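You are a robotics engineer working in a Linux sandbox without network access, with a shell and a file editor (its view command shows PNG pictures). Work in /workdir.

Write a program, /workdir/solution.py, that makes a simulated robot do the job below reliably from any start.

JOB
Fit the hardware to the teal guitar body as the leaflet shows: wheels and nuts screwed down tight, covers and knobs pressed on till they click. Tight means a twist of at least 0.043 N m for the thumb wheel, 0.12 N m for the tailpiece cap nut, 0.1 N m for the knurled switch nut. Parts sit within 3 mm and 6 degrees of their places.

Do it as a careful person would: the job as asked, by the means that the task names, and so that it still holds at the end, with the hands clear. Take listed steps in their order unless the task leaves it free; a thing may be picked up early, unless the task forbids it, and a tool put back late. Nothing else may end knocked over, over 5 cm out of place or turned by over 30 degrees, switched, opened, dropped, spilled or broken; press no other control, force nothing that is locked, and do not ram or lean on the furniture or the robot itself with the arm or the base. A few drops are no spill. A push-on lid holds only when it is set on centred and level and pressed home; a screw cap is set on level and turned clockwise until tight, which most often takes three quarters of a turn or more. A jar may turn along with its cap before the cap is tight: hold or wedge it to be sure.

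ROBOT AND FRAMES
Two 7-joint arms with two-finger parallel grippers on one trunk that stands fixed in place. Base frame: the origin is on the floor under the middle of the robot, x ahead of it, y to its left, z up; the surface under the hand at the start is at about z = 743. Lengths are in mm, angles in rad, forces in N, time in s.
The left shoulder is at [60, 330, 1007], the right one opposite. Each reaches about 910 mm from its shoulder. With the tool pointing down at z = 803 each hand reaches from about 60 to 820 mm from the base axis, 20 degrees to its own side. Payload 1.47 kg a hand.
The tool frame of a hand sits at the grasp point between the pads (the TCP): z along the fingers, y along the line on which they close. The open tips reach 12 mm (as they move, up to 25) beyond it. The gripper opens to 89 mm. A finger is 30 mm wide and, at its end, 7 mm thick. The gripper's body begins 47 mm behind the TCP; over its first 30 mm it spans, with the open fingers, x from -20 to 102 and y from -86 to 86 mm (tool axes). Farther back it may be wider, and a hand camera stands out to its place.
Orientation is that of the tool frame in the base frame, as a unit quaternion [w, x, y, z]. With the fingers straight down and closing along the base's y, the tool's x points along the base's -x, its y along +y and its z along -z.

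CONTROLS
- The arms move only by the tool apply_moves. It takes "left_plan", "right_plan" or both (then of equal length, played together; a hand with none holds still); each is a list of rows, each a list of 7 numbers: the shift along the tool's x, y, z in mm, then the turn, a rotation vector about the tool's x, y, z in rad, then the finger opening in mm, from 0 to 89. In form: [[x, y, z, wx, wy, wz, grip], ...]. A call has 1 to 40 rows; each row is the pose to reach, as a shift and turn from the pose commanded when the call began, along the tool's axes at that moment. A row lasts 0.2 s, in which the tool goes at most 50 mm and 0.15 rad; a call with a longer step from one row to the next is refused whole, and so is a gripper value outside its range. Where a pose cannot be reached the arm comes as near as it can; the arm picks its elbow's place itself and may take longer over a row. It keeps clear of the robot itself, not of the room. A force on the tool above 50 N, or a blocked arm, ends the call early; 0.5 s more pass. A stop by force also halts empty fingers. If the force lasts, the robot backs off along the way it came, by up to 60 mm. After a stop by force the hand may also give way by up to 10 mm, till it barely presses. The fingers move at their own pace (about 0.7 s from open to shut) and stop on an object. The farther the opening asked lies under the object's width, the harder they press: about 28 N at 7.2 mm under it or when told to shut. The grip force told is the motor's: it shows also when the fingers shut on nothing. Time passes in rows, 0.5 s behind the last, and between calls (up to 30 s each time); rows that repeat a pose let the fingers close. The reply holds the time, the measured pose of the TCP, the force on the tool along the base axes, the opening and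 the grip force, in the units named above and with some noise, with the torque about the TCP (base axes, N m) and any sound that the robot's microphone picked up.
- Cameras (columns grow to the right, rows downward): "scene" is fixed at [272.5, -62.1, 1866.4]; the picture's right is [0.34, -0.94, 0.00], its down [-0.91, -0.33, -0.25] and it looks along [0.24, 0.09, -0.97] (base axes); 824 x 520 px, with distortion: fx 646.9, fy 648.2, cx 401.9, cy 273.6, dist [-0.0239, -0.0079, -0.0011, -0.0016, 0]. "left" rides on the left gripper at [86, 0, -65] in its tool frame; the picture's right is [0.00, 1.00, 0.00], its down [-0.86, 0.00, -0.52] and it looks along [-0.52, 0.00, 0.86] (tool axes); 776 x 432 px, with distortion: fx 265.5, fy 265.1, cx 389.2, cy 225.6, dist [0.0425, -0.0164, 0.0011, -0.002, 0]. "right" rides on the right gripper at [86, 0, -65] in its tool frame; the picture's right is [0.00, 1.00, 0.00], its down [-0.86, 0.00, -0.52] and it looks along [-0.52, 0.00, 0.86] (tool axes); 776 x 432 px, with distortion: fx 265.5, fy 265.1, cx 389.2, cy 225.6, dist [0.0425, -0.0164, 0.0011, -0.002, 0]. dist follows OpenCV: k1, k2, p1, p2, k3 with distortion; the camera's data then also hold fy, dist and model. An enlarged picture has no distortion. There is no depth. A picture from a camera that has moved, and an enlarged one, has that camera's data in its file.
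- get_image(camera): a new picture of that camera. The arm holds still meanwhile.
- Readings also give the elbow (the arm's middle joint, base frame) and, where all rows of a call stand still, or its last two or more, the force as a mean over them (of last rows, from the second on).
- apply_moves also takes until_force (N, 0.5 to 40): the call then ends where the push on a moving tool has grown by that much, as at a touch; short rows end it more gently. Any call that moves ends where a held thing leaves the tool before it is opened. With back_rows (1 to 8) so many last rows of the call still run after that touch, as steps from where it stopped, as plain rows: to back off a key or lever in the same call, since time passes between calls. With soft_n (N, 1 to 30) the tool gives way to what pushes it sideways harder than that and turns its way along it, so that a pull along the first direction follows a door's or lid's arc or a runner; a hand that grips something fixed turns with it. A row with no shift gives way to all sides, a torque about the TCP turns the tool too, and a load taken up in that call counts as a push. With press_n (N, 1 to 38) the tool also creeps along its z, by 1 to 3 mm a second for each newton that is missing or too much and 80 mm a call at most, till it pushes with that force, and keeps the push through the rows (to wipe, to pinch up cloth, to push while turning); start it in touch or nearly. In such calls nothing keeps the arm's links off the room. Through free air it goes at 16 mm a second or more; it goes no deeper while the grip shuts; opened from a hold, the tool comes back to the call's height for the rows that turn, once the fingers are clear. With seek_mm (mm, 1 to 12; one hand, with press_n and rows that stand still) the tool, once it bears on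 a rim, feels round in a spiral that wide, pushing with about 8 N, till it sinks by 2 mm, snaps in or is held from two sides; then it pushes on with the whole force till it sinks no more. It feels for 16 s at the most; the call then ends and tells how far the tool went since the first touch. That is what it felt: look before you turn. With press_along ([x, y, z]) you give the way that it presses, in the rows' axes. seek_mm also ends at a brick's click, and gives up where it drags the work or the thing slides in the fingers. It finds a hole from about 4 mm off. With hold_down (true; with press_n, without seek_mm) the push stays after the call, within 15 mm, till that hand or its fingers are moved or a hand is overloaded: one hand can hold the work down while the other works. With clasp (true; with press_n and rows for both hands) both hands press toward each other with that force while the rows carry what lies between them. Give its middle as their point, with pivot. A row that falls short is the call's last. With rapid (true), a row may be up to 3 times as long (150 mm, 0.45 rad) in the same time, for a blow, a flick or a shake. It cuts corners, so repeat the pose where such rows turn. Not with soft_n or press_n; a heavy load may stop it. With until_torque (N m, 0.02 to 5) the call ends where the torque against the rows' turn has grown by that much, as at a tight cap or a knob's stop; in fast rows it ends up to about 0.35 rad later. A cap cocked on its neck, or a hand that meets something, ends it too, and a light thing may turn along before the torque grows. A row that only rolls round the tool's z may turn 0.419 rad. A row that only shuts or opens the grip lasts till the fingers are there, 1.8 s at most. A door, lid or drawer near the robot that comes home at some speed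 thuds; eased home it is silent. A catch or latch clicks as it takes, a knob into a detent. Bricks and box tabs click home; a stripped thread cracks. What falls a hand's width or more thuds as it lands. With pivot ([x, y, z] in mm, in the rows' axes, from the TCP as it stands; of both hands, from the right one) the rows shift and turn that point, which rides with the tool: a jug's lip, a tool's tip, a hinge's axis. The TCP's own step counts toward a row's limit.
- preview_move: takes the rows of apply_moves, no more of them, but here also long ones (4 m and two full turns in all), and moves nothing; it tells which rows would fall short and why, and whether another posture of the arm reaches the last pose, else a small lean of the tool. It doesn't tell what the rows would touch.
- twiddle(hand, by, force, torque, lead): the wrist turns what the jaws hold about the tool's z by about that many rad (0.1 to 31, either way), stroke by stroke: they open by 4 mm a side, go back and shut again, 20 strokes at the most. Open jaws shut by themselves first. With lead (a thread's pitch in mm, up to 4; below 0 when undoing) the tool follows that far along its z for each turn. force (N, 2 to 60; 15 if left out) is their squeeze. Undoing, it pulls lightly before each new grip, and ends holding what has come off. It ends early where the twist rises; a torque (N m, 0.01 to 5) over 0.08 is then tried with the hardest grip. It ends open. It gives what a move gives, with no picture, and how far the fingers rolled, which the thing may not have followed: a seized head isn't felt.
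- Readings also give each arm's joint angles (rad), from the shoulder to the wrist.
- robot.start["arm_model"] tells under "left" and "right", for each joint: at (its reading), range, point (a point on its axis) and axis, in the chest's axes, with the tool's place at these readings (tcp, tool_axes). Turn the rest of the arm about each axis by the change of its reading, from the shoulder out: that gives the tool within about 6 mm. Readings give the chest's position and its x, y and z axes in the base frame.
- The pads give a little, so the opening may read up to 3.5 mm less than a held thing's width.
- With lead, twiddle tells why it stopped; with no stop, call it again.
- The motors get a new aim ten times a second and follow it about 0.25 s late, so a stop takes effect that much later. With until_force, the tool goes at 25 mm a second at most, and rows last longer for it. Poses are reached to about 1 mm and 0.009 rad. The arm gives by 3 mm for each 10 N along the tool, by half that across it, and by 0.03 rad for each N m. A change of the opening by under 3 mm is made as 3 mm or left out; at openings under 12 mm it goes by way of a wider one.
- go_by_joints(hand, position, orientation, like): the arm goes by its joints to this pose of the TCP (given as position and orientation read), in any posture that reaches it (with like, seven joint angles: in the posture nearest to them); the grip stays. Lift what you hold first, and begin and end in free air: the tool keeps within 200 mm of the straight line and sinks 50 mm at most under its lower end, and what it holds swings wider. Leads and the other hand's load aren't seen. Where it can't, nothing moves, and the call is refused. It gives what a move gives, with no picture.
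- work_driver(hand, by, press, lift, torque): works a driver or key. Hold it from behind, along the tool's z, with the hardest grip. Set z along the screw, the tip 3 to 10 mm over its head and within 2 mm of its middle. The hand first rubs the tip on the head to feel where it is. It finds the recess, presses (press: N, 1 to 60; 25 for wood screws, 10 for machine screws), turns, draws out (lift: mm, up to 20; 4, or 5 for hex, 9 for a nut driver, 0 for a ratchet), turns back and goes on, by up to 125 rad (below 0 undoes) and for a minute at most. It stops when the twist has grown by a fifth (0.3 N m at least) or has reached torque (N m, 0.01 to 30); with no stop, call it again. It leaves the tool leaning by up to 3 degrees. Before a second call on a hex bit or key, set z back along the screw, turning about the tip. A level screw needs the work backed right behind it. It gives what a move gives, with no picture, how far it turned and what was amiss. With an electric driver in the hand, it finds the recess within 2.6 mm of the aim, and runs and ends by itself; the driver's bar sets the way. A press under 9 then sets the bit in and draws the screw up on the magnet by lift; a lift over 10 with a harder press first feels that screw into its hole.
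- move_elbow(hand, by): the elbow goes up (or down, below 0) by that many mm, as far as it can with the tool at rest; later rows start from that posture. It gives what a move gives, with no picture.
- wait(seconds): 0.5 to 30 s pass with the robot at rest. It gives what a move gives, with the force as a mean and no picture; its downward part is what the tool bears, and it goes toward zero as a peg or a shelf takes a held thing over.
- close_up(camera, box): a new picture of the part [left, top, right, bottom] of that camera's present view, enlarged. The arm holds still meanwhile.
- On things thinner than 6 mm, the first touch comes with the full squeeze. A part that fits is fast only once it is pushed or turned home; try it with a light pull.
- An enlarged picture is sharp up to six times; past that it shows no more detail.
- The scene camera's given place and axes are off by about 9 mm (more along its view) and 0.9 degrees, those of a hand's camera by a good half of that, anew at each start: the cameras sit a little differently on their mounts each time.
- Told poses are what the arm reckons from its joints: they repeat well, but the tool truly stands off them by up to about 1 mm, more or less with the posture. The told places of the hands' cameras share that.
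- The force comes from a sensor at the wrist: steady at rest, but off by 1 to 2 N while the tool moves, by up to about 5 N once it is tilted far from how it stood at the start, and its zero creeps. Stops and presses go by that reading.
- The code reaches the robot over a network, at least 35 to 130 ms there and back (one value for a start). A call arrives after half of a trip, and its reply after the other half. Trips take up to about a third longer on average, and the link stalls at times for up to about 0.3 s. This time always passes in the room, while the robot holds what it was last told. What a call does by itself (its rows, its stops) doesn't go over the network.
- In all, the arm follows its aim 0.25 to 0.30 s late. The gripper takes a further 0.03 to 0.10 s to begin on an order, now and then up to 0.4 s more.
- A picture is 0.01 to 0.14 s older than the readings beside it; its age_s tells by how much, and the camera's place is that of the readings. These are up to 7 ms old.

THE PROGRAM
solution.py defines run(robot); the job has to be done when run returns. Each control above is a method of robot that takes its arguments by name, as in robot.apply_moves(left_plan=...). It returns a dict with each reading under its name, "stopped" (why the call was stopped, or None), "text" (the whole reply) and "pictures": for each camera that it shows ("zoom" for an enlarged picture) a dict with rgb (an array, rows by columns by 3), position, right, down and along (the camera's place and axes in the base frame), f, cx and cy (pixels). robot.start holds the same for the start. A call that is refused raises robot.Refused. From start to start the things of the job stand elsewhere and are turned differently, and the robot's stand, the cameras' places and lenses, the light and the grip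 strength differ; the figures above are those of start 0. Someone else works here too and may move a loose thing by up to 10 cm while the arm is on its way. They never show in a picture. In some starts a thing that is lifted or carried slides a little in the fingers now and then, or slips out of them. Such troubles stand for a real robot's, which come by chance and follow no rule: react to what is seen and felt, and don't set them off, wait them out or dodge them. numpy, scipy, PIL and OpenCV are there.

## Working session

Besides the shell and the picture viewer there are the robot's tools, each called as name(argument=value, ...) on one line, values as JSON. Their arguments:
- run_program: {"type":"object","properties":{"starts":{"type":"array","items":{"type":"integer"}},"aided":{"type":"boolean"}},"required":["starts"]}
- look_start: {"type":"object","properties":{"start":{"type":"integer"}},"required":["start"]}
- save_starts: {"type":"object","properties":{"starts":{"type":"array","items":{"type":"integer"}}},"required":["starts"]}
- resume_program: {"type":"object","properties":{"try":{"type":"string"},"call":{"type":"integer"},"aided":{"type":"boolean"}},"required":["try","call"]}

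Start 0 reads:
time: 0.0
left_position: [419.8, 329.9, 1031.1]
left_orientation: [0.001, 0.0, 1.0, 0.0]
left_wrist_force: [0.0, 0.0, 0.0]
left_wrist_torque: [0.0, 0.0, 0.0]
left_grip_width: 88.8
left_finger_force: 0.0
left_joint angles: [-0.925, -0.581, 0.73, 2.236, 0.382, 1.375, 2.782]
left_elbow: [10.9, 207.2, 1273.1]
right_position: [381.8, -88.5, 1079.4]
right_orientation: [0.002, 0.0, 1.0, 0.001]
right_wrist_force: [0.0, 0.0, 0.0]
right_wrist_torque: [0.0, 0.0, 0.0]
right_grip_width: 88.8
right_finger_force: 0.0
right_joint angles: [0.803, -0.264, -0.136, 1.99, -0.037, 1.408, -2.464]
right_elbow: [46.9, -353.8, 1302.9]
chest position: [-0.1, 0.1, 1007.0]
chest axes: [[1.0, 0.0, 0.0], [0.0, 1.0, 0.0], [0.0, 0.0, 1.0]]
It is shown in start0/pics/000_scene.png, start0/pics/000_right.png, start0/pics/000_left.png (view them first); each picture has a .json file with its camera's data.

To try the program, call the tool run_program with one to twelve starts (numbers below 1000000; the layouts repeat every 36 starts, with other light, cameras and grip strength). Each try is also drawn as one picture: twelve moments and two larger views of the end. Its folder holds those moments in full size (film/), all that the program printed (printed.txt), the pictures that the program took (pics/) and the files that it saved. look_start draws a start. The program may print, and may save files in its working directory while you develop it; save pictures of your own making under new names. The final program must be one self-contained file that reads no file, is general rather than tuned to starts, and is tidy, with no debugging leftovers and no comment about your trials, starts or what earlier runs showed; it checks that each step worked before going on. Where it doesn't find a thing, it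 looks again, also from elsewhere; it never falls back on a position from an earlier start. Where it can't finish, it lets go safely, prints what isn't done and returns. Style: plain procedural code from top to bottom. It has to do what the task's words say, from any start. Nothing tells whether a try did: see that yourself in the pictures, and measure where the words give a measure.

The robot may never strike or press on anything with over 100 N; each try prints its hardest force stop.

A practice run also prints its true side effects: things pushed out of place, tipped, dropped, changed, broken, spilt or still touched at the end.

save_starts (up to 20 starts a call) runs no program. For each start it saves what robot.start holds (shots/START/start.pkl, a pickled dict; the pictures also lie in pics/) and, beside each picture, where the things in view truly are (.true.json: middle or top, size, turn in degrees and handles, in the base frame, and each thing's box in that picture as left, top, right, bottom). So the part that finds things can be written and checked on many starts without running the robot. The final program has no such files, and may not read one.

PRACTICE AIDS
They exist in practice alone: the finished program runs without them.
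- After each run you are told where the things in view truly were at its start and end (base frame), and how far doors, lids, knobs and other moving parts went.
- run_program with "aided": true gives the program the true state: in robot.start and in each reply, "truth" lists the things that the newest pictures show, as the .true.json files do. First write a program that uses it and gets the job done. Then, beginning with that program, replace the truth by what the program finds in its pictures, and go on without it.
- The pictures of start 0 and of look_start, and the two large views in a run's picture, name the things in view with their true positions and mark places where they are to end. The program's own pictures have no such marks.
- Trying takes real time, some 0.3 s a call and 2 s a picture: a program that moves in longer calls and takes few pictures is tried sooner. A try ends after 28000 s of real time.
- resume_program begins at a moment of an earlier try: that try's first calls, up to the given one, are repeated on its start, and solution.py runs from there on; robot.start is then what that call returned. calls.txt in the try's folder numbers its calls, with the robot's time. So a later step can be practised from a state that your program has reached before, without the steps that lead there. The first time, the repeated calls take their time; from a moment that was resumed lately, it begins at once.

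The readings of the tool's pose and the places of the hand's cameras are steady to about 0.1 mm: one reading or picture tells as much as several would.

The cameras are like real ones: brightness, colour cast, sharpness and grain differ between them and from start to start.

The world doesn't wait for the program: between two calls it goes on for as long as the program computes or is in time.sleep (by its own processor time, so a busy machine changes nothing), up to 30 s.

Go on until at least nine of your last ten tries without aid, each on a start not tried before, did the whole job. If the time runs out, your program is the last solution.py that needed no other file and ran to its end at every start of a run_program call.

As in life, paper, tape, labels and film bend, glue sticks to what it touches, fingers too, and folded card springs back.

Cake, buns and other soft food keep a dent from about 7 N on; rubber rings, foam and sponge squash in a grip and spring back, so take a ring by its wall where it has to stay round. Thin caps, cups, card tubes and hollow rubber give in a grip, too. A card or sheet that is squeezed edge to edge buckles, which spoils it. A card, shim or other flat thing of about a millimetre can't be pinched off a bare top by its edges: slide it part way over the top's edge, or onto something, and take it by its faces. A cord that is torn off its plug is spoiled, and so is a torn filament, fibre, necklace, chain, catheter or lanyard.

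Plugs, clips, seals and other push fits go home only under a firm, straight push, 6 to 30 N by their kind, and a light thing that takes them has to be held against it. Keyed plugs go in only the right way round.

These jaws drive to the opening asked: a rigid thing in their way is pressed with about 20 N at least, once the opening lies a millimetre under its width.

```bash
cd /workdir; ls -laR . | head -50; cat start0/pics/*.json; nproc; free -g; python3 -c "import cv2, scipy, numpy; print(cv2.__version__, scipy.__version__, numpy.__version__)"
```

```text
.:
total 16
drwxr-xr-x  4 agent agent 4096 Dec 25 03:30 .
drwxr-xr-x 22 root  root  4096 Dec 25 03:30 ..
drwxr-xr-x  2 agent agent 4096 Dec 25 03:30 pics
drwxr-xr-x  3 agent agent 4096 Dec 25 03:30 start0

./pics:
total 8
drwxr-xr-x 2 agent agent 4096 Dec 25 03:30 .
drwxr-xr-x 4 agent agent 4096 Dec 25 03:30 ..

./start0:
total 12
drwxr-xr-x 3 agent agent 4096 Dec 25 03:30 .
drwxr-xr-x 4 agent agent 4096 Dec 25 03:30 ..
drwxr-xr-x 2 agent agent 4096 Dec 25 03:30 pics

./start0/pics:
total 1556
drwxr-xr-x 2 agent agent   4096 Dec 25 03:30 .
drwxr-xr-x 3 agent agent   4096 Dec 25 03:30 ..
-rw-r--r-- 1 agent agent    273 Jan  1  1970 000_left.json
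-rw-r--r-- 1 agent agent 494966 Jan  1  1970 000_left.png
-rw-r--r-- 1 agent agent    271 Jan  1  1970 000_right.json
-rw-r--r-- 1 agent agent 448330 Jan  1  1970 000_right.png
-rw-r--r-- 1 agent agent    275 Jan  1  1970 000_scene.json
-rw-r--r-- 1 agent agent 622899 Jan  1  1970 000_scene.png
{"position": [333.1, 330.1, 1096.3], "right": [-0.0007, 1.0, -0.0009], "down": [0.8546, 0.0011, 0.5194], "along": [0.5194, -0.0004, -0.8546], "f": 265.5, "cx": 389.2, "cy": 225.6, "fy": 265.1, "dist": [0.0425, -0.0164, 0.0011, -0.002, 0], "model": "radial", "age_s": 0.024}{"position": [295.6, -89.1, 1143.8], "right": [0.0001, 1.0, 0.0012], "down": [0.8535, -0.0007, 0.5211], "along": [0.5211, 0.0009, -0.8535], "f": 265.5, "cx": 389.2, "cy": 225.6, "fy": 265.1, "dist": [0.0425, -0.0164, 0.0011, -0.002, 0], "model": "radial", "age_s": 0.045}{"position": [272.5, -62.1, 1866.4], "right": [0.3445, -0.9388, 0.0], "down": [-0.9083, -0.3333, -0.253], "along": [0.2375, 0.0871, -0.9675], "f": 646.9, "cx": 401.9, "cy": 273.6, "fy": 648.2, "dist": [-0.0239, -0.0079, -0.0011, -0.0016, 0], "model": "radial", "age_s": 0.04}2
               total        used        free      shared  buff/cache   available
Mem:               3           0           3           0           0           3
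Swap:              0           0           0
4.12.0 1.16.1 2.3.5
```

View /workdir/start0/pics/000_scene.png

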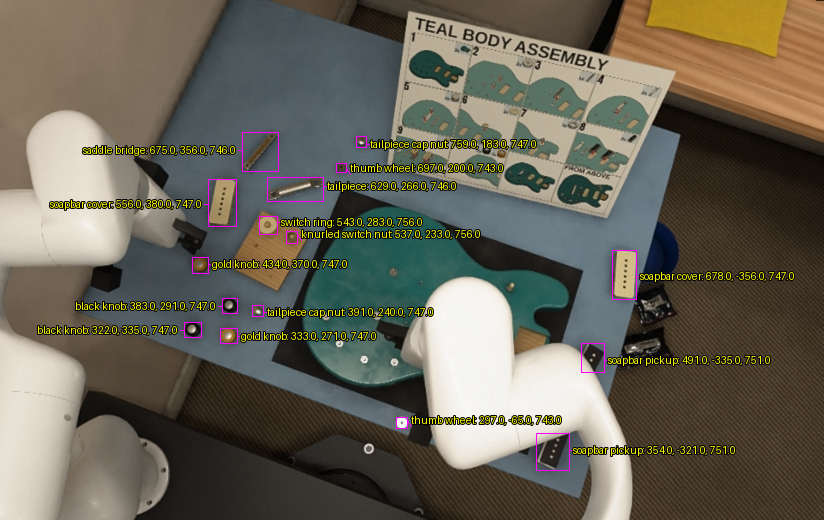

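View /workdir/start0/pics/000_right.png

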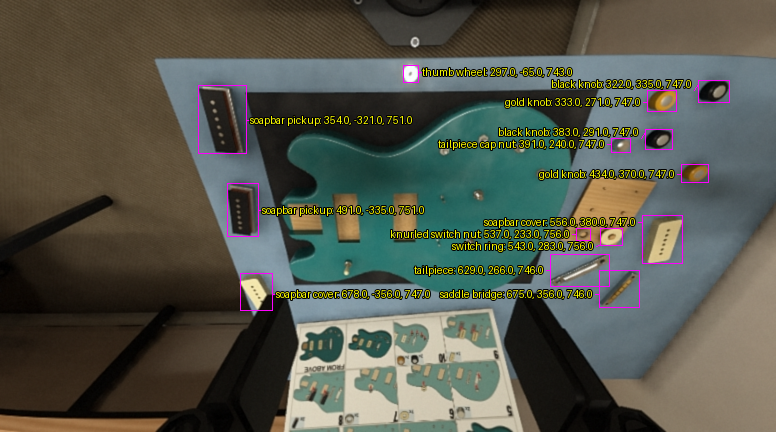

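View /workdir/start0/pics/000_left.png

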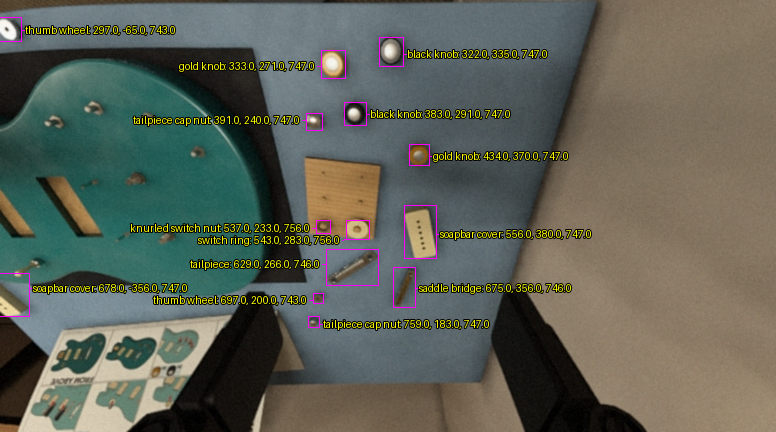

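save_starts(starts=[0,1,2,3,4,5,6,7,8,9,10,11,12,13,14,15,16,17,18,19])

```text
shots/0: start.pkl, pics/000_scene.true.json, pics/000_right.true.json, pics/000_left.true.json
shots/1: start.pkl, pics/000_scene.true.json, pics/000_right.true.json, pics/000_left.true.json
shots/2: start.pkl, pics/000_scene.true.json, pics/000_right.true.json, pics/000_left.true.json
shots/3: start.pkl, pics/000_scene.true.json, pics/000_right.true.json, pics/000_left.true.json
shots/4: start.pkl, pics/000_scene.true.json, pics/000_right.true.json, pics/000_left.true.json
shots/5: start.pkl, pics/000_scene.true.json, pics/000_right.true.json, pics/000_left.true.json
shots/6: start.pkl, pics/000_scene.true.json, pics/000_right.true.json, pics/000_left.true.json
shots/7: start.pkl, pics/000_scene.true.json, pics/000_right.true.json, pics/000_left.true.json
shots/8: start.pkl, pics/000_scene.true.json, pics/000_right.true.json, pics/000_left.true.json
shots/9: start.pkl, pics/000_scene.true.json, pics/000_right.true.json, pics/000_left.true.json
shots/10: start.pkl, pics/000_scene.true.json, pics/000_right.true.json, pics/000_left.true.json
shots/11: start.pkl, pics/000_scene.true.json, pics/000_right.true.json, pics/000_left.true.json
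shots/12: start.pkl, pics/000_scene.true.json, pics/000_right.true.json, pics/000_left.true.json
shots/13: start.pkl, pics/000_scene.true.json, pics/000_right.true.json, pics/000_left.true.json
shots/14: start.pkl, pics/000_scene.true.json, pics/000_right.true.json, pics/000_left.true.json
shots/15: start.pkl, pics/000_scene.true.json, pics/000_right.true.json, pics/000_left.true.json
shots/16: start.pkl, pics/000_scene.true.json, pics/000_right.true.json, pics/000_left.true.json
shots/17: start.pkl, pics/000_scene.true.json, pics/000_right.true.json, pics/000_left.true.json
shots/18: start.pkl, pics/000_scene.true.json, pics/000_right.true.json, pics/000_left.true.json
shots/19: start.pkl, pics/000_scene.true.json, pics/000_right.true.json, pics/000_left.true.json
```

```bash
cd /workdir; cat > solution.py <<'EOF'
import numpy as np, pickle
from PIL import Image
def run(robot):
    s = robot.start
    print({k:(v if k not in ('pictures',) else list(v.keys())) for k,v in s.items()})
    for i,box in enumerate([[385,0,685,225],[400,30,540,130],[520,40,680,160],[385,80,530,190],[500,110,660,220]]):
        r = robot.close_up(camera="scene", box=box)
        print(r['text'])
        p = r['pictures']['zoom']
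        print({k:(v if k!='rgb' else v.shape) for k,v in p.items()})
    print([m for m in dir(robot) if not m.startswith('_')])
EOF
```

```text
(no output)
```

run_program(starts=[0], aided=true)

```text
start 0: the program ran to its end; ended at 0 s after 5 calls; force stops 0; side effects: none; picture: runs/002_start0/film.png
truly, at the start (base frame, mm): saddle bridge middle [675.0, 356.0, 746.0], turned -106.0 degrees; tailpiece middle [629.0, 266.0, 746.0], turned -143.0 degrees; switch ring middle [543.0, 283.0, 756.0], turned -97.0 degrees; soapbar pickup middle [354.0, -321.0, 751.0], turned -94.0 degrees; soapbar pickup middle [491.0, -335.0, 751.0], turned -102.0 degrees; knurled switch nut middle [537.0, 233.0, 756.0], turned -97.0 degrees; soapbar cover middle [556.0, 380.0, 747.0], turned -77.0 degrees; thumb wheel middle [697.0, 200.0, 743.0], turned 56.0 degrees; tailpiece cap nut middle [391.0, 240.0, 747.0], turned 170.0 degrees; soapbar cover middle [678.0, -356.0, 747.0], turned -79.0 degrees; thumb wheel middle [297.0, -65.0, 743.0], turned -63.0 degrees; tailpiece cap nut middle [759.0, 183.0, 747.0], turned 177.0 degrees; gold knob middle [434.0, 370.0, 747.0], turned 65.0 degrees; black knob middle [383.0, 291.0, 747.0], turned -74.0 degrees; gold knob middle [333.0, 271.0, 747.0], turned -149.0 degrees; black knob middle [322.0, 335.0, 747.0], turned 23.0 degrees
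truly, at the end (base frame, mm): saddle bridge middle [675.0, 356.0, 746.0], turned -106.0 degrees; tailpiece middle [629.0, 266.0, 746.0], turned -143.0 degrees; switch ring middle [543.0, 283.0, 756.0], turned -97.0 degrees; soapbar pickup middle [354.0, -321.0, 751.0], turned -94.0 degrees; soapbar pickup middle [491.0, -335.0, 751.0], turned -102.0 degrees; knurled switch nut middle [537.0, 233.0, 756.0], turned -97.0 degrees; soapbar cover middle [556.0, 380.0, 747.0], turned -77.0 degrees; thumb wheel middle [697.0, 200.0, 743.0], turned 56.0 degrees; tailpiece cap nut middle [391.0, 240.0, 747.0], turned 170.0 degrees; soapbar cover middle [678.0, -356.0, 747.0], turned -79.0 degrees; thumb wheel middle [297.0, -65.0, 743.0], turned -63.0 degrees; tailpiece cap nut middle [759.0, 183.0, 747.0], turned 177.0 degrees; gold knob middle [434.0, 370.0, 747.0], turned 65.0 degrees; black knob middle [383.0, 291.0, 747.0], turned -74.0 degrees; gold knob middle [333.0, 271.0, 747.0], turned -149.0 degrees; black knob middle [322.0, 335.0, 747.0], turned 23.0 degrees
005, 1.0]], 'slides': [False, False, False, False, False, False, False], 'tcp': [419.9, 330.0, 23.9], 'tool_axes': [[-1.0, -0.0005, -0.001], [-0.0005, 1.0, -0.0005], [0.001, -0.0005, -1.0]]}, 'right': {'at': [0.80198, -0.2632, -0.13561, 1.99002, -0.03613, 1.40935, -2.4644], 'range': [[-3.05433, 3.05433], [-2.02458, 2.05949], [-3.05433, 3.05433], [-0.05236, 3.15905], [-3.05433, 3.05433], [-1.65806, 3.10669], [-3.05433, 3.05433]], 'point': [[60.0, -330.0, 0.0], [60.0, -330.0, 0.0], [7.0, -384.8, 282.9], [47.0, -353.6, 296.4], [322.0, -136.4, 319.0], [322.0, -136.4, 319.0], [381.5, -88.6, 222.2]], 'axis': [[0.0, 0.0, 1.0], [-0.7187, 0.6953, 0.0], [-0.1809, -0.187, 0.9656], [-0.6214, 0.7827, 0.0352], [0.77, 0.6183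, -0.1575], [-0.6262, 0.7797, -0.0005], [0.0029, 0.0017, -1.0]], 'slides': [False, False, False, False, False, False, False], 'tcp': [381.9, -88.4, 72.4], 'tool_axes': [[-1.0, 0.0005, -0.0029], [0.0004, 1.0, 0.0017], [0.0029, 0.0017, -1.0]]}}}
2.28 times; it has an f, cx and cy of its own
{'position': array([ 272.5,  -62.1, 1866.4]), 'right': array([ 0.3445, -0.9388,  0.    ]), 'down': array([-0.9083, -0.3333, -0.253 ]), 'along': array([ 0.2375,  0.0871, -0.9675]), 'f': 1473.1, 'cx': 104.9, 'cy': 627.8, 'age_s': 0.023, 'rgb': (517, 824, 3)}
5.14 times; it has an f, cx and cy of its own
{'position': array([ 272.5,  -62.1, 1866.4]), 'right': array([ 0.3445, -0.9388,  0.    ]), 'down': array([-0.9083, -0.3333, -0.253 ]), 'along': array([ 0.2375,  0.0871, -0.9675]), 'f': 3322.4, 'cx': 59.9, 'cy': 1253.5, 'age_s': 0.05, 'rgb': (517, 824, 3)}
4.26 times; it has an f, cx and cy of its own
{'position': array([ 272.5,  -62.1, 1866.4]), 'right': array([ 0.3445, -0.9388,  0.    ]), 'down': array([-0.9083, -0.3333, -0.253 ]), 'along': array([ 0.2375,  0.0871, -0.9675]), 'f': 2755.1, 'cx': -438.5, 'cy': 1000.8, 'age_s': 0.043, 'rgb': (517, 824, 3)}
4.69 times; it has an f, cx and cy of its own
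{'position': array([ 272.5,  -62.1, 1866.4]), 'right': array([ 0.3445, -0.9388,  0.    ]), 'down': array([-0.9083, -0.3333, -0.253 ]), 'along': array([ 0.2375,  0.0871, -0.9675]), 'f': 3033.3, 'cx': 150.0, 'cy': 908.5, 'age_s': 0.026, 'rgb': (517, 824, 3)}
4.67 times; it has an f, cx and cy of its own
{'position': array([ 272.5,  -62.1, 1866.4]), 'right': array([ 0.3445, -0.9388,  0.    ]), 'down': array([-0.9083, -0.3333, -0.253 ]), 'along': array([ 0.2375,  0.0871, -0.9675]), 'f': 3023.9, 'cx': -425.5, 'cy': 767.4, 'age_s': 0.02, 'rgb': (517, 824, 3)}
['Refused', 'start']
```

```bash
cd /workdir; ls -R runs | head -60; cat runs/002_start0/printed.txt | head -c 9000; cat runs/002_start0/calls.txt; cat shots/0/pics/000_scene.true.json
```

```text
runs:
002_start0

runs/002_start0:
calls.txt
film
film.png
pics
printed.txt
solution.py

runs/002_start0/film:
00_0s.png
01_0s.png
02_0s.png
03_0s.png
04_0s.png
05_0s.png
06_0s.png
07_0s.png
08_0s.png
09_0s.png
10_0s.png
11_0s.png

runs/002_start0/pics:
000_left.json
000_left.png
000_right.json
000_right.png
000_scene.json
000_scene.png
001_zoom.json
001_zoom.png
002_zoom.json
002_zoom.png
003_zoom.json
003_zoom.png
004_zoom.json
004_zoom.png
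005_zoom.json
005_zoom.png
{'stopped': None, 'text': 'time: 0.0\nleft_position: [419.8, 329.9, 1031.1]\nleft_orientation: [0.001, 0.0, 1.0, 0.0]\nleft_wrist_force: [0.0, 0.0, 0.0]\nleft_wrist_torque: [0.0, 0.0, 0.0]\nleft_grip_width: 88.8\nleft_finger_force: 0.0\nleft_joint angles: [-0.925, -0.581, 0.73, 2.236, 0.382, 1.375, 2.782]\nleft_elbow: [10.9, 207.2, 1273.1]\nright_position: [381.8, -88.5, 1079.4]\nright_orientation: [0.002, 0.0, 1.0, 0.001]\nright_wrist_force: [0.0, 0.0, 0.0]\nright_wrist_torque: [0.0, 0.0, 0.0]\nright_grip_width: 88.8\nright_finger_force: 0.0\nright_joint angles: [0.803, -0.264, -0.136, 1.99, -0.037, 1.408, -2.464]\nright_elbow: [46.9, -353.8, 1302.9]\nchest position: [-0.1, 0.1, 1007.0]\nchest axes: [[1.0, 0.0, 0.0], [0.0, 1.0, 0.0], [0.0, 0.0, 1.0]]', 'time': 0.0, 'left_position': [419.8, 329.9, 1031.1], 'left_orientation': [0.001, 0.0, 1.0, 0.0], 'left_wrist_force': [0.0, 0.0, 0.0], 'left_wrist_torque': [0.0, 0.0, 0.0], 'left_grip_width': 88.8, 'left_finger_force': 0.0, 'left_joint angles': [-0.925, -0.581, 0.73, 2.236, 0.382, 1.375, 2.782], 'left_elbow': [10.9, 207.2, 1273.1], 'right_position': [381.8, -88.5, 1079.4], 'right_orientation': [0.002, 0.0, 1.0, 0.001], 'right_wrist_force': [0.0, 0.0, 0.0], 'right_wrist_torque': [0.0, 0.0, 0.0], 'right_grip_width': 88.8, 'right_finger_force': 0.0, 'right_joint angles': [0.803, -0.264, -0.136, 1.99, -0.037, 1.408, -2.464], 'right_elbow': [46.9, -353.8, 1302.9], 'chest position': [-0.1, 0.1, 1007.0], 'chest axes': [[1.0, 0.0, 0.0], [0.0, 1.0, 0.0], [0.0, 0.0, 1.0]], 'truth': [{'name': 'saddle bridge', 'centre': [675.0, 356.0, 746.0], 'size': [13.0, 88.0, 12.0], 'yaw': -106.0, 'tilt': 0, 'foot_top_z': [740.0, 752.0]}, {'name': 'tailpiece', 'centre': [629.0, 266.0, 746.0], 'size': [18.0, 102.0, 12.0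], 'yaw': -143.0, 'tilt': 0, 'foot_top_z': [740.0, 752.0]}, {'name': 'switch ring', 'centre': [543.0, 283.0, 756.0], 'size': [33.0, 33.0, 2.0], 'yaw': -97.0, 'tilt': 0, 'foot_top_z': [755.0, 757.0]}, {'name': 'soapbar pickup', 'centre': [354.0, -321.0, 751.0], 'size': [35.0, 85.0, 22.0], 'yaw': -94.0, 'tilt': 0, 'foot_top_z': [740.0, 762.0]}, {'name': 'soapbar pickup', 'centre': [491.0, -335.0, 751.0], 'size': [35.0, 85.0, 22.0], 'yaw': -102.0, 'tilt': 0, 'foot_top_z': [740.0, 762.0]}, {'name': 'knurled switch nut', 'centre': [537.0, 233.0, 756.0], 'size': [20.0, 20.0, 6.0], 'yaw': -97.0, 'tilt': 0, 'foot_top_z': [753.0, 759.0]}, {'name': 'soapbar cover', 'centre': [556.0, 380.0, 747.0], 'size': [35.0, 86.0, 14.0], 'yaw': -77.0, 'tilt': 0, 'foot_top_z': [740.0, 754.0]}, {'name': 'thumb wheel', 'centre': [697.0, 200.0, 743.0], 'size': [19.0, 19.0, 7.0], 'yaw': 56.0, 'tilt': 0, 'foot_top_z': [740.0, 747.0]}, {'name': 'tailpiece cap nut', 'centre': [391.0, 240.0, 747.0], 'size': [17.0, 17.0, 15.0], 'yaw': 170.0, 'tilt': 0, 'foot_top_z': [740.0, 755.0]}, {'name': 'soapbar cover', 'centre': [678.0, -356.0, 747.0], 'size': [35.0, 86.0, 14.0], 'yaw': -79.0, 'tilt': 0, 'foot_top_z': [740.0, 754.0]}, {'name': 'thumb wheel', 'centre': [297.0, -65.0, 743.0], 'size': [19.0, 19.0, 7.0], 'yaw': -63.0, 'tilt': 0, 'foot_top_z': [740.0, 747.0]}, {'name': 'tailpiece cap nut', 'centre': [759.0, 183.0, 747.0], 'size': [17.0, 17.0, 15.0], 'yaw': 177.0, 'tilt': 0, 'foot_top_z': [740.0, 755.0]}, {'name': 'gold knob', 'centre': [434.0, 370.0, 747.0], 'size': [25.0, 25.0, 14.0], 'yaw': 65.0, 'tilt': 0, 'foot_top_z': [740.0, 754.0]}, {'name': 'black knob', 'centre': [383.0, 291.0, 747.0], 'size': [25.0, 25.0, 14.0], 'yaw': -74.0, 'tilt': 0, 'foot_top_z': [740.0, 754.0]}, {'name': 'gold knob', 'centre':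 [333.0, 271.0, 747.0], 'size': [25.0, 25.0, 14.0], 'yaw': -149.0, 'tilt': 0, 'foot_top_z': [740.0, 754.0]}, {'name': 'black knob', 'centre': [322.0, 335.0, 747.0], 'size': [25.0, 25.0, 14.0], 'yaw': 23.0, 'tilt': 0, 'foot_top_z': [740.0, 754.0]}], 'pictures': ['scene', 'right', 'left'], 'arm_model': {'left': {'at': [-0.9245, -0.58032, 0.72902, 2.23542, 0.3824, 1.37497, 2.78153], 'range': [[-3.05433, 3.05433], [-2.02458, 2.05949], [-3.05433, 3.05433], [-0.05236, 3.15905], [-3.05433, 3.05433], [-1.65806, 3.10669], [-3.05433, 3.05433]], 'point': [[60.0, 330.0, 0.0], [60.0, 330.0, 0.0], [-36.8, 201.7, 245.0], [10.9, 206.8, 266.5], [348.5, 303.3, 270.7], [348.5, 303.3, 270.7], [419.7, 330.0, 173.7]], 'axis': [[0.0, 0.0, -1.0], [-0.7983, 0.6023, 0.0], [0.3303, 0.4377, -0.8363], [-0.2599, 0.8939, 0.3653], [-0.918, -0.3461, 0.1938], [-0.3529, 0.9357, -0.0008], [-0.001, 0.0005, 1.0]], 'slides': [False, False, False, False, False, False, False], 'tcp': [419.9, 330.0, 23.9], 'tool_axes': [[-1.0, -0.0005, -0.001], [-0.0005, 1.0, -0.0005], [0.001, -0.0005, -1.0]]}, 'right': {'at': [0.80198, -0.2632, -0.13561, 1.99002, -0.03613, 1.40935, -2.4644], 'range': [[-3.05433, 3.05433], [-2.02458, 2.05949], [-3.05433, 3.05433], [-0.05236, 3.15905], [-3.05433, 3.05433], [-1.65806, 3.10669], [-3.05433, 3.05433]], 'point': [[60.0, -330.0, 0.0], [60.0, -330.0, 0.0], [7.0, -384.8, 282.9], [47.0, -353.6, 296.4], [322.0, -136.4, 319.0], [322.0, -136.4, 319.0], [381.5, -88.6, 222.2]], 'axis': [[0.0, 0.0, 1.0], [-0.7187, 0.6953, 0.0], [-0.1809, -0.187, 0.9656], [-0.6214, 0.7827, 0.0352], [0.77, 0.6183, -0.1575], [-0.6262, 0.7797, -0.0005], [0.0029, 0.0017, -1.0]], 'slides': [False, False, False, False, False, False, False], 'tcp': [381.9, -88.4, 72.4], 'tool_axes': [[-1.0, 0.0005, -0.0029], [0.0004, 1.0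, 0.0017], [0.0029, 0.0017, -1.0]]}}}
2.28 times; it has an f, cx and cy of its own
{'position': array([ 272.5,  -62.1, 1866.4]), 'right': array([ 0.3445, -0.9388,  0.    ]), 'down': array([-0.9083, -0.3333, -0.253 ]), 'along': array([ 0.2375,  0.0871, -0.9675]), 'f': 1473.1, 'cx': 104.9, 'cy': 627.8, 'age_s': 0.023, 'rgb': (517, 824, 3)}
5.14 times; it has an f, cx and cy of its own
{'position': array([ 272.5,  -62.1, 1866.4]), 'right': array([ 0.3445, -0.9388,  0.    ]), 'down': array([-0.9083, -0.3333, -0.253 ]), 'along': array([ 0.2375,  0.0871, -0.9675]), 'f': 3322.4, 'cx': 59.9, 'cy': 1253.5, 'age_s': 0.05, 'rgb': (517, 824, 3)}
4.26 times; it has an f, cx and cy of its own
{'position': array([ 272.5,  -62.1, 1866.4]), 'right': array([ 0.3445, -0.9388,  0.    ]), 'down': array([-0.9083, -0.3333, -0.253 ]), 'along': array([ 0.2375,  0.0871, -0.9675]), 'f': 2755.1, 'cx': -438.5, 'cy': 1000.8, 'age_s': 0.043, 'rgb': (517, 824, 3)}
4.69 times; it has an f, cx and cy of its own
{'position': array([ 272.5,  -62.1, 1866.4]), 'right': array([ 0.3445, -0.9388,  0.    ]), 'down': array([-0.9083, -0.3333, -0.253 ]), 'along': array([ 0.2375,  0.0871, -0.9675]), 'f': 3033.3, 'cx': 150.0, 'cy': 908.5, 'age_s': 0.026, 'rgb': (517, 824, 3)}
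4.67 times; it has an f, cx and cy of its own
{'position': array([ 272.5,  -62.1, 1866.4]), 'right': array([ 0.3445, -0.9388,  0.    ]), 'down': array([-0.9083, -0.3333, -0.253 ]), 'along': array([ 0.2375,  0.0871, -0.9675]), 'f': 3023.9, 'cx': -425.5, 'cy': 767.4, 'age_s': 0.02, 'rgb': (517, 824, 3)}
['Refused', 'start']
1 0.1 s close_up
2 0.1 s close_up
3 0.2 s close_up
4 0.2 s close_up
5 0.3 s close_up
{"time_s": 0.0, "things": [{"name": "saddle bridge", "centre": [675.0, 356.0, 746.0], "size": [13.0, 88.0, 12.0], "yaw": -106.0, "tilt": 0, "foot_top_z": [740.0, 752.0], "box": [242, 132, 278, 171]}, {"name": "tailpiece", "centre": [629.0, 266.0, 746.0], "size": [18.0, 102.0, 12.0], "yaw": -143.0, "tilt": 0, "foot_top_z": [740.0, 752.0], "box": [267, 177, 323, 201]}, {"name": "switch ring", "centre": [543.0, 283.0, 756.0], "size": [33.0, 33.0, 2.0], "yaw": -97.0, "tilt": 0, "foot_top_z": [755.0, 757.0], "box": [259, 216, 277, 234]}, {"name": "soapbar pickup", "centre": [354.0, -321.0, 751.0], "size": [35.0, 85.0, 22.0], "yaw": -94.0, "tilt": 0, "foot_top_z": [740.0, 762.0], "box": [536, 433, 569, 470]}, {"name": "soapbar pickup", "centre": [491.0, -335.0, 751.0], "size": [35.0, 85.0, 22.0], "yaw": -102.0, "tilt": 0, "foot_top_z": [740.0, 762.0], "box": [581, 343, 604, 372]}, {"name": "knurled switch nut", "centre": [537.0, 233.0, 756.0], "size": [20.0, 20.0, 6.0], "yaw": -97.0, "tilt": 0, "foot_top_z": [753.0, 759.0], "box": [286, 231, 297, 243]}, {"name": "soapbar cover", "centre": [556.0, 380.0, 747.0], "size": [35.0, 86.0, 14.0], "yaw": -77.0, "tilt": 0, "foot_top_z": [740.0, 754.0], "box": [208, 179, 236, 226]}, {"name": "thumb wheel", "centre": [697.0, 200.0, 743.0], "size": [19.0, 19.0, 7.0], "yaw": 56.0, "tilt": 0, "foot_top_z": [740.0, 747.0], "box": [336, 163,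 346, 172]}, {"name": "tailpiece cap nut", "centre": [391.0, 240.0, 747.0], "size": [17.0, 17.0, 15.0], "yaw": 170.0, "tilt": 0, "foot_top_z": [740.0, 755.0], "box": [252, 305, 263, 316]}, {"name": "soapbar cover", "centre": [678.0, -356.0, 747.0], "size": [35.0, 86.0, 14.0], "yaw": -79.0, "tilt": 0, "foot_top_z": [740.0, 754.0], "box": [612, 250, 636, 299]}, {"name": "thumb wheel", "centre": [297.0, -65.0, 743.0], "size": [19.0, 19.0, 7.0], "yaw": -63.0, "tilt": 0, "foot_top_z": [740.0, 747.0], "box": [396, 417, 407, 428]}, {"name": "tailpiece cap nut", "centre": [759.0, 183.0, 747.0], "size": [17.0, 17.0, 15.0], "yaw": 177.0, "tilt": 0, "foot_top_z": [740.0, 755.0], "box": [356, 136, 366, 147]}, {"name": "gold knob", "centre": [434.0, 370.0, 747.0], "size": [25.0, 25.0, 14.0], "yaw": 65.0, "tilt": 0, "foot_top_z": [740.0, 754.0], "box": [192, 257, 208, 273]}, {"name": "black knob", "centre": [383.0, 291.0, 747.0], "size": [25.0, 25.0, 14.0], "yaw": -74.0, "tilt": 0, "foot_top_z": [740.0, 754.0], "box": [222, 298, 237, 313]}, {"name": "gold knob", "centre": [333.0, 271.0, 747.0], "size": [25.0, 25.0, 14.0], "yaw": -149.0, "tilt": 0, "foot_top_z": [740.0, 754.0], "box": [220, 328, 237, 343]}, {"name": "black knob", "centre": [322.0, 335.0, 747.0], "size": [25.0, 25.0, 14.0], "yaw": 23.0, "tilt": 0, "foot_top_z": [740.0, 754.0], "box": [184, 322, 201, 337]}]}
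```

View /workdir/runs/002_start0/film.png

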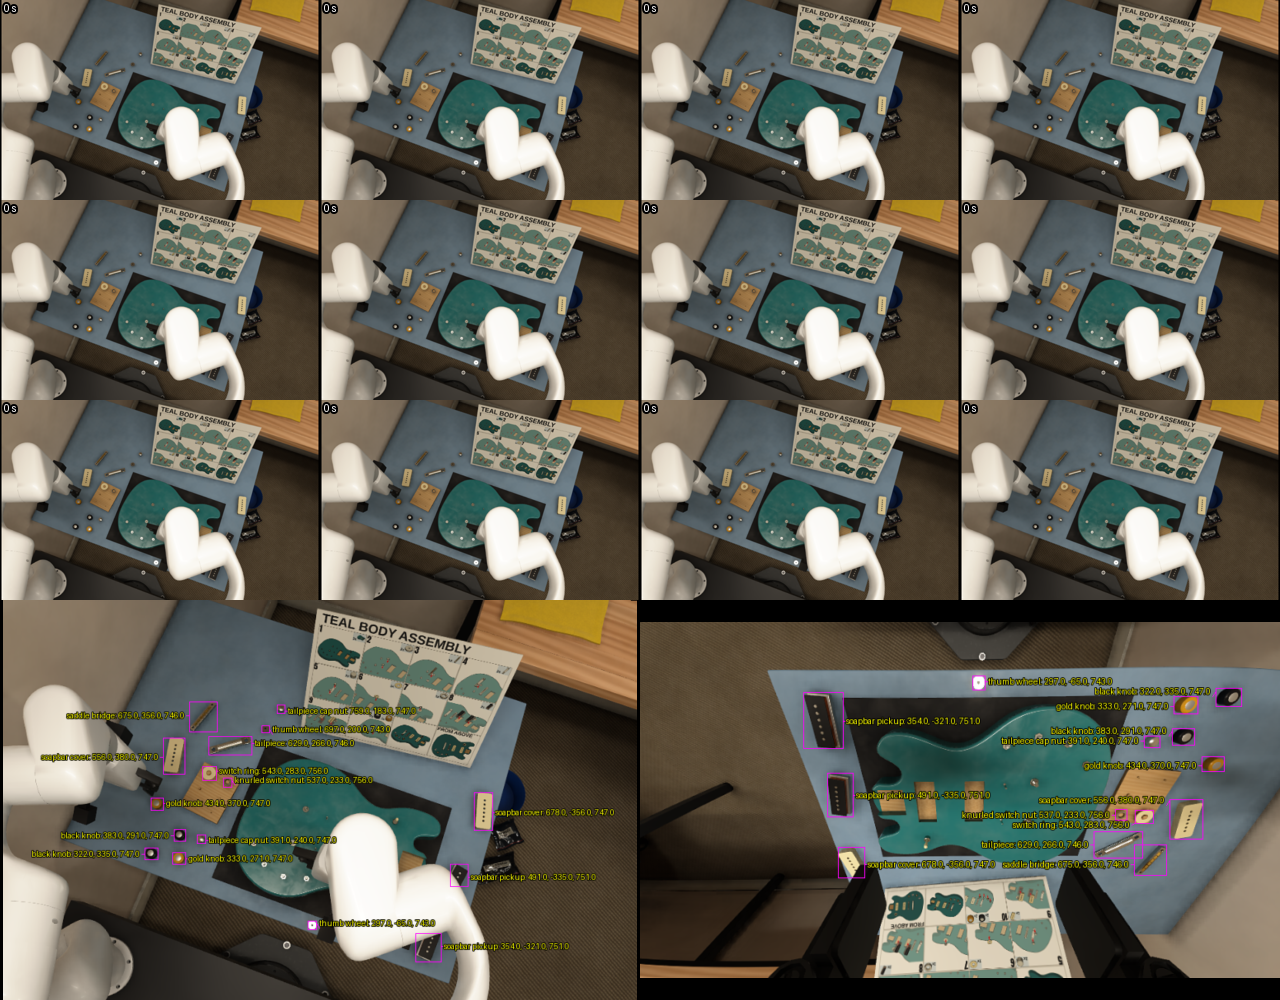

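View /workdir/runs/002_start0/pics/001_zoom.png

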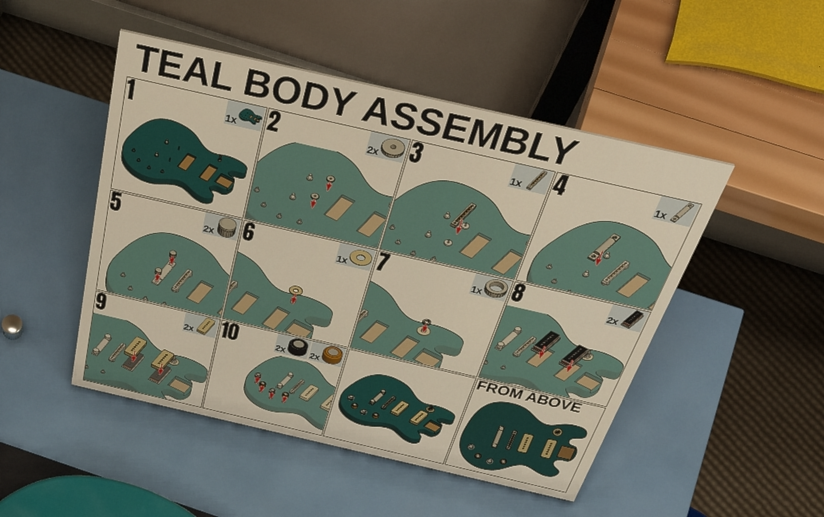

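View /workdir/runs/002_start0/pics/002_zoom.png

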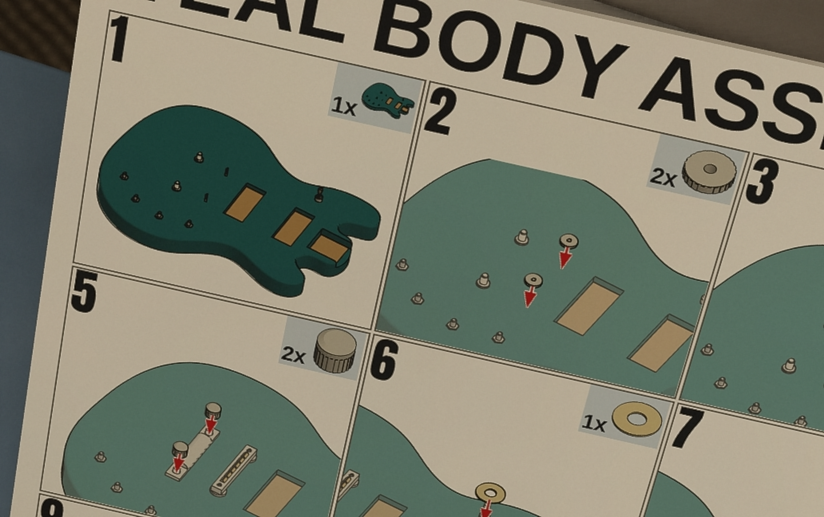

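View /workdir/runs/002_start0/pics/003_zoom.png

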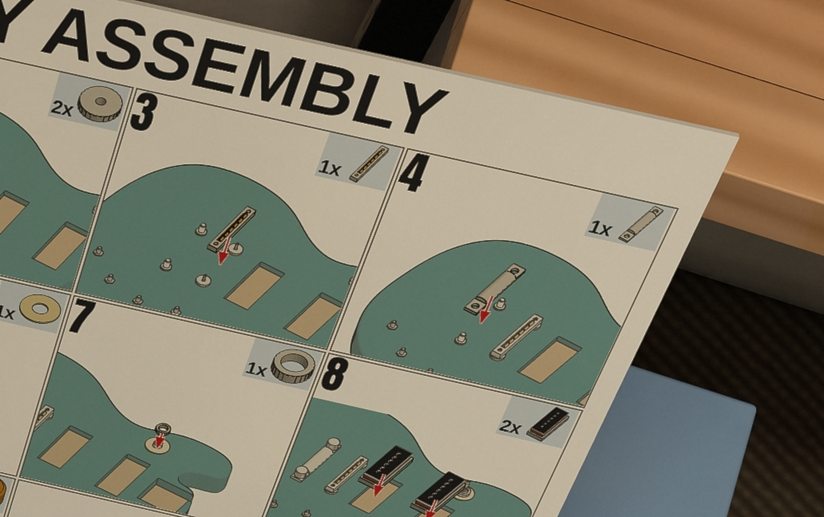

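View /workdir/runs/002_start0/pics/004_zoom.png

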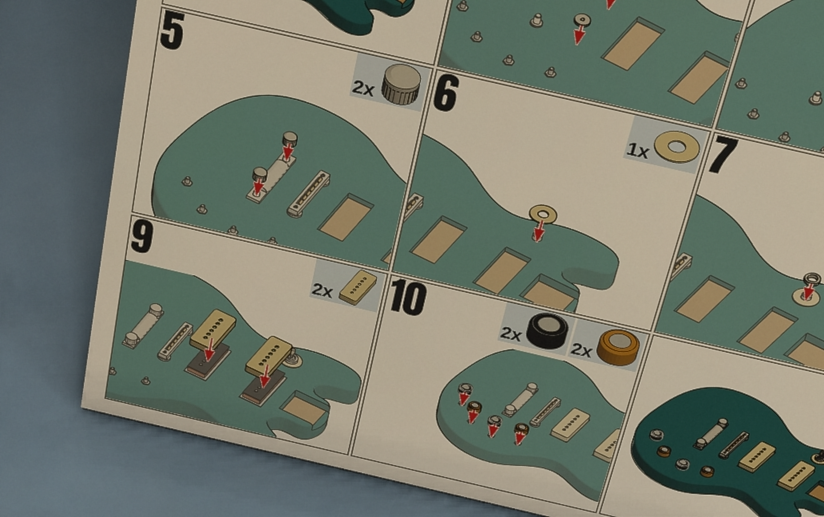

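View /workdir/runs/002_start0/pics/005_zoom.png

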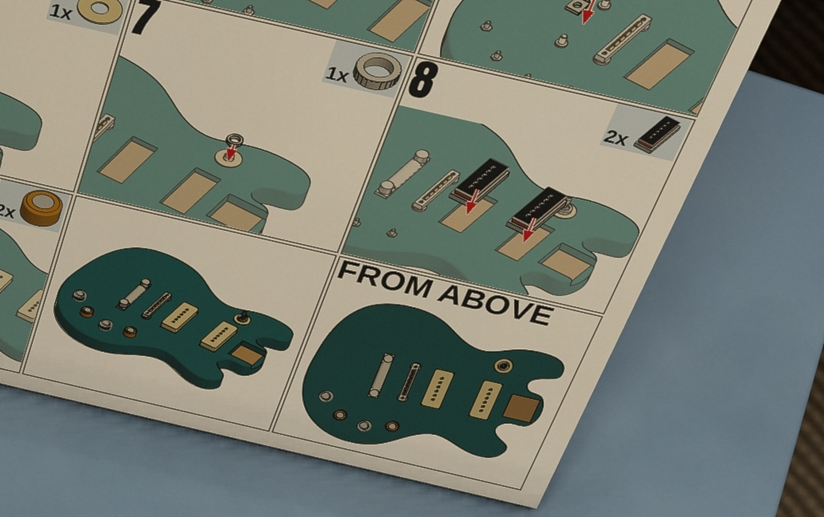

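```bash
cd /workdir; mkdir -p tmp; cat > tools.py <<'EOF'
import numpy as np, cv2, pickle, json, glob, os
def montage(imgs, cols, path, scale=1.0):
    h=max(i.shape[0] for i in imgs); w=max(i.shape[1] for i in imgs)
    rows=(len(imgs)+cols-1)//cols
    M=np.zeros((rows*h,cols*w,3),np.uint8)
    for k,i in enumerate(imgs):
        M[(k//cols)*h:(k//cols)*h+i.shape[0],(k%cols)*w:(k%cols)*w+i.shape[1]]=i
    if scale!=1: M=cv2.resize(M,None,fx=scale,fy=scale,interpolation=cv2.INTER_AREA)
    cv2.imwrite(path,M)
EOF
python3 -c "
from tools import *
for a in (0,1,2):
    montage([cv2.imread(f'shots/{i}/pics/000_scene.png') for i in range(1+6*a,7+6*a)],2,f'tmp/m{a}.png')
for i in range(20):
    s=pickle.load(open(f'shots/{i}/start.pkl','rb'))
    print(i,s['left_position'],s['right_position'],s['chest position'],s['pictures']['scene']['position'],s['pictures']['scene']['f'],s['pictures']['left']['f'], s['pictures']['scene']['rgb'].shape, s['pictures']['left']['rgb'].shape)
    T={}
    for c in ('scene','left','right'):
        for t in json.load(open(f'shots/{i}/pics/000_{c}.true.json'))['things']:
            T[(t['name'],tuple(t['centre']))]=t
    print('   ',len(T),sorted(set((t['name'],tuple(t['size']),t['tilt'],tuple(t['foot_top_z'])) for t in T.values())) if i<4 else '')
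"
```

```text
0 [419.8, 329.9, 1031.1] [381.8, -88.5, 1079.4] [-0.1, 0.1, 1007.0] [ 272.5  -62.1 1866.4] 646.9 265.5 (520, 824, 3) (432, 776, 3)
    16 [('black knob', (25.0, 25.0, 14.0), 0, (740.0, 754.0)), ('gold knob', (25.0, 25.0, 14.0), 0, (740.0, 754.0)), ('knurled switch nut', (20.0, 20.0, 6.0), 0, (753.0, 759.0)), ('saddle bridge', (13.0, 88.0, 12.0), 0, (740.0, 752.0)), ('soapbar cover', (35.0, 86.0, 14.0), 0, (740.0, 754.0)), ('soapbar pickup', (35.0, 85.0, 22.0), 0, (740.0, 762.0)), ('switch ring', (33.0, 33.0, 2.0), 0, (755.0, 757.0)), ('tailpiece', (18.0, 102.0, 12.0), 0, (740.0, 752.0)), ('tailpiece cap nut', (17.0, 17.0, 15.0), 0, (740.0, 755.0)), ('thumb wheel', (19.0, 19.0, 7.0), 0, (740.0, 747.0))]
1 [403.2, 227.4, 1035.4] [442.9, -136.6, 1034.5] [-0.0, -0.0, 1007.0] [ 274.6 -196.1 1876.1] 546.1 265.5 (520, 824, 3) (432, 776, 3)
    16 [('black knob', (25.0, 25.0, 14.0), 0, (740.0, 754.0)), ('gold knob', (25.0, 25.0, 14.0), 0, (740.0, 754.0)), ('knurled switch nut', (20.0, 20.0, 6.0), 0, (753.0, 759.0)), ('saddle bridge', (13.0, 88.0, 12.0), 0, (740.0, 752.0)), ('soapbar cover', (35.0, 86.0, 14.0), 0, (740.0, 754.0)), ('soapbar pickup', (35.0, 85.0, 22.0), 0, (740.0, 762.0)), ('switch ring', (33.0, 33.0, 2.0), 0, (755.0, 757.0)), ('tailpiece', (18.0, 102.0, 12.0), 0, (740.0, 752.0)), ('tailpiece cap nut', (17.0, 17.0, 15.0), 0, (740.0, 755.0)), ('thumb wheel', (19.0, 19.0, 7.0), 0, (740.0, 747.0)), ('thumb wheel', (19.0, 19.0, 7.0), 0, (748.0, 755.0))]
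2 [427.5, 176.7, 1060.7] [410.3, -213.7, 1038.8] [0.1, 0.1, 1007.0] [ 201.2 -152.3 1845.9] 664.4 265.5 (520, 824, 3) (432, 776, 3)
    16 [('black knob', (25.0, 25.0, 14.0), 0, (740.0, 754.0)), ('gold knob', (25.0, 25.0, 14.0), 0, (740.0, 754.0)), ('knurled switch nut', (20.0, 20.0, 6.0), 0, (753.0, 759.0)), ('saddle bridge', (13.0, 88.0, 12.0), 0, (740.0, 752.0)), ('soapbar cover', (35.0, 86.0, 14.0), 0, (740.0, 754.0)), ('soapbar pickup', (35.0, 85.0, 22.0), 0, (740.0, 762.0)), ('switch ring', (33.0, 33.0, 2.0), 0, (755.0, 757.0)), ('tailpiece', (18.0, 102.0, 12.0), 0, (740.0, 752.0)), ('tailpiece cap nut', (17.0, 17.0, 15.0), 0, (740.0, 755.0)), ('thumb wheel', (19.0, 19.0, 7.0), 0, (740.0, 747.0))]
3 [477.8, 264.5, 1000.2] [430.8, -169.4, 1046.5] [0.0, -0.1, 1007.0] [ 169.3 -152.5 1847. ] 564.9 265.5 (520, 824, 3) (432, 776, 3)
    16 [('black knob', (25.0, 25.0, 14.0), 0, (740.0, 754.0)), ('gold knob', (25.0, 25.0, 14.0), 0, (740.0, 754.0)), ('knurled switch nut', (20.0, 20.0, 6.0), 0, (753.0, 759.0)), ('saddle bridge', (13.0, 88.0, 12.0), 0, (740.0, 752.0)), ('soapbar cover', (35.0, 86.0, 14.0), 0, (740.0, 754.0)), ('soapbar pickup', (35.0, 85.0, 22.0), 0, (740.0, 762.0)), ('switch ring', (33.0, 33.0, 2.0), 0, (755.0, 757.0)), ('tailpiece', (18.0, 102.0, 12.0), 0, (740.0, 752.0)), ('tailpiece cap nut', (17.0, 17.0, 15.0), 0, (740.0, 755.0)), ('thumb wheel', (19.0, 19.0, 7.0), 0, (740.0, 747.0))]
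4 [392.9, 245.3, 1068.8] [447.0, -121.5, 1039.9] [0.0, 0.0, 1007.0] [ 220.9 -160.7 1837.7] 626.7 265.5 (520, 824, 3) (432, 776, 3)
    16 
5 [474.0, 341.4, 1000.9] [439.6, -144.4, 1050.3] [-0.1, -0.1, 1006.9] [ 268.  -184.3 1805.9] 677.9 265.5 (520, 824, 3) (432, 776, 3)
    16 
6 [369.0, 131.2, 1087.8] [406.1, -220.5, 1056.0] [-0.0, 0.0, 1007.1] [  36.4 -220.  2171.5] 706.6 265.5 (520, 824, 3) (432, 776, 3)
    16 
7 [441.7, 300.7, 1052.1] [384.9, -72.8, 1085.0] [0.1, 0.1, 1007.1] [ 164.4 -285.3 2167.1] 706.6 265.5 (520, 824, 3) (432, 776, 3)
    16 
8 [483.9, 226.9, 994.9] [430.3, -169.8, 1050.4] [0.0, -0.0, 1007.1] [ 252.8 -344.6 1814.9] 588.9 265.5 (520, 824, 3) (432, 776, 3)
    16 
9 [377.0, 268.1, 1102.8] [387.8, -56.0, 1100.9] [-0.0, -0.0, 1006.9] [  99.1 -211.  2133.6] 706.6 265.5 (520, 824, 3) (432, 776, 3)
    16 
10 [448.0, 316.7, 1042.3] [447.8, -118.0, 1041.0] [-0.0, 0.0, 1007.0] [ 132.2  -39.8 1813.8] 706.6 265.5 (520, 824, 3) (432, 776, 3)
    16 
11 [431.5, 167.3, 1072.6] [443.6, -132.4, 1042.6] [-0.1, 0.0, 1007.0] [ 195.9  -51.1 1870. ] 706.6 265.5 (520, 824, 3) (432, 776, 3)
    16 
12 [416.5, 202.2, 1063.3] [439.7, -143.4, 1010.3] [0.1, 0.2, 1007.1] [ 246.3  -80.2 1849.9] 606.9 265.5 (520, 824, 3) (432, 776, 3)
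    16 
13 [384.8, 256.4, 1086.1] [495.4, -81.6, 1087.0] [-0.0, -0.1, 1006.9] [ 256.3 -785.2 1217.7] 706.6 265.5 (520, 824, 3) (432, 776, 3)
    16 
14 [406.5, 221.5, 1043.4] [378.5, -99.5, 1099.8] [-0.2, 0.0, 1007.2] [  60.9 -747.1 1293.6] 636.1 265.5 (520, 824, 3) (432, 776, 3)
    16 
15 [411.2, 212.8, 1026.6] [385.4, -69.8, 1093.1] [-0.1, 0.2, 1007.0] [ 158.7  312.4 1810. ] 546.5 265.5 (520, 824, 3) (432, 776, 3)
    16 
16 [345.1, 185.4, 1103.9] [487.1, -84.9, 1034.8] [-0.1, 0.1, 1006.8] [  -26.9 -1055.9  1550.3] 706.6 265.5 (520, 824, 3) (432, 776, 3)
    16 
17 [413.7, 207.5, 1039.2] [451.8, -100.3, 1026.8] [0.2, -0.0, 1006.9] [ 231.5  -21.5 1878.1] 706.6 265.5 (520, 824, 3) (432, 776, 3)
    16 
18 [355.0, 165.9, 1090.9] [432.9, -164.5, 1072.8] [0.1, -0.1, 1007.0] [  98.3  314.  2172.1] 706.6 265.5 (520, 824, 3) (432, 776, 3)
    16 
19 [433.9, 160.9, 999.3] [444.1, -130.5, 1052.9] [0.0, 0.1, 1007.0] [ 232.6 -190.7 1823.9] 613.7 265.5 (520, 824, 3) (432, 776, 3)
    16 
```

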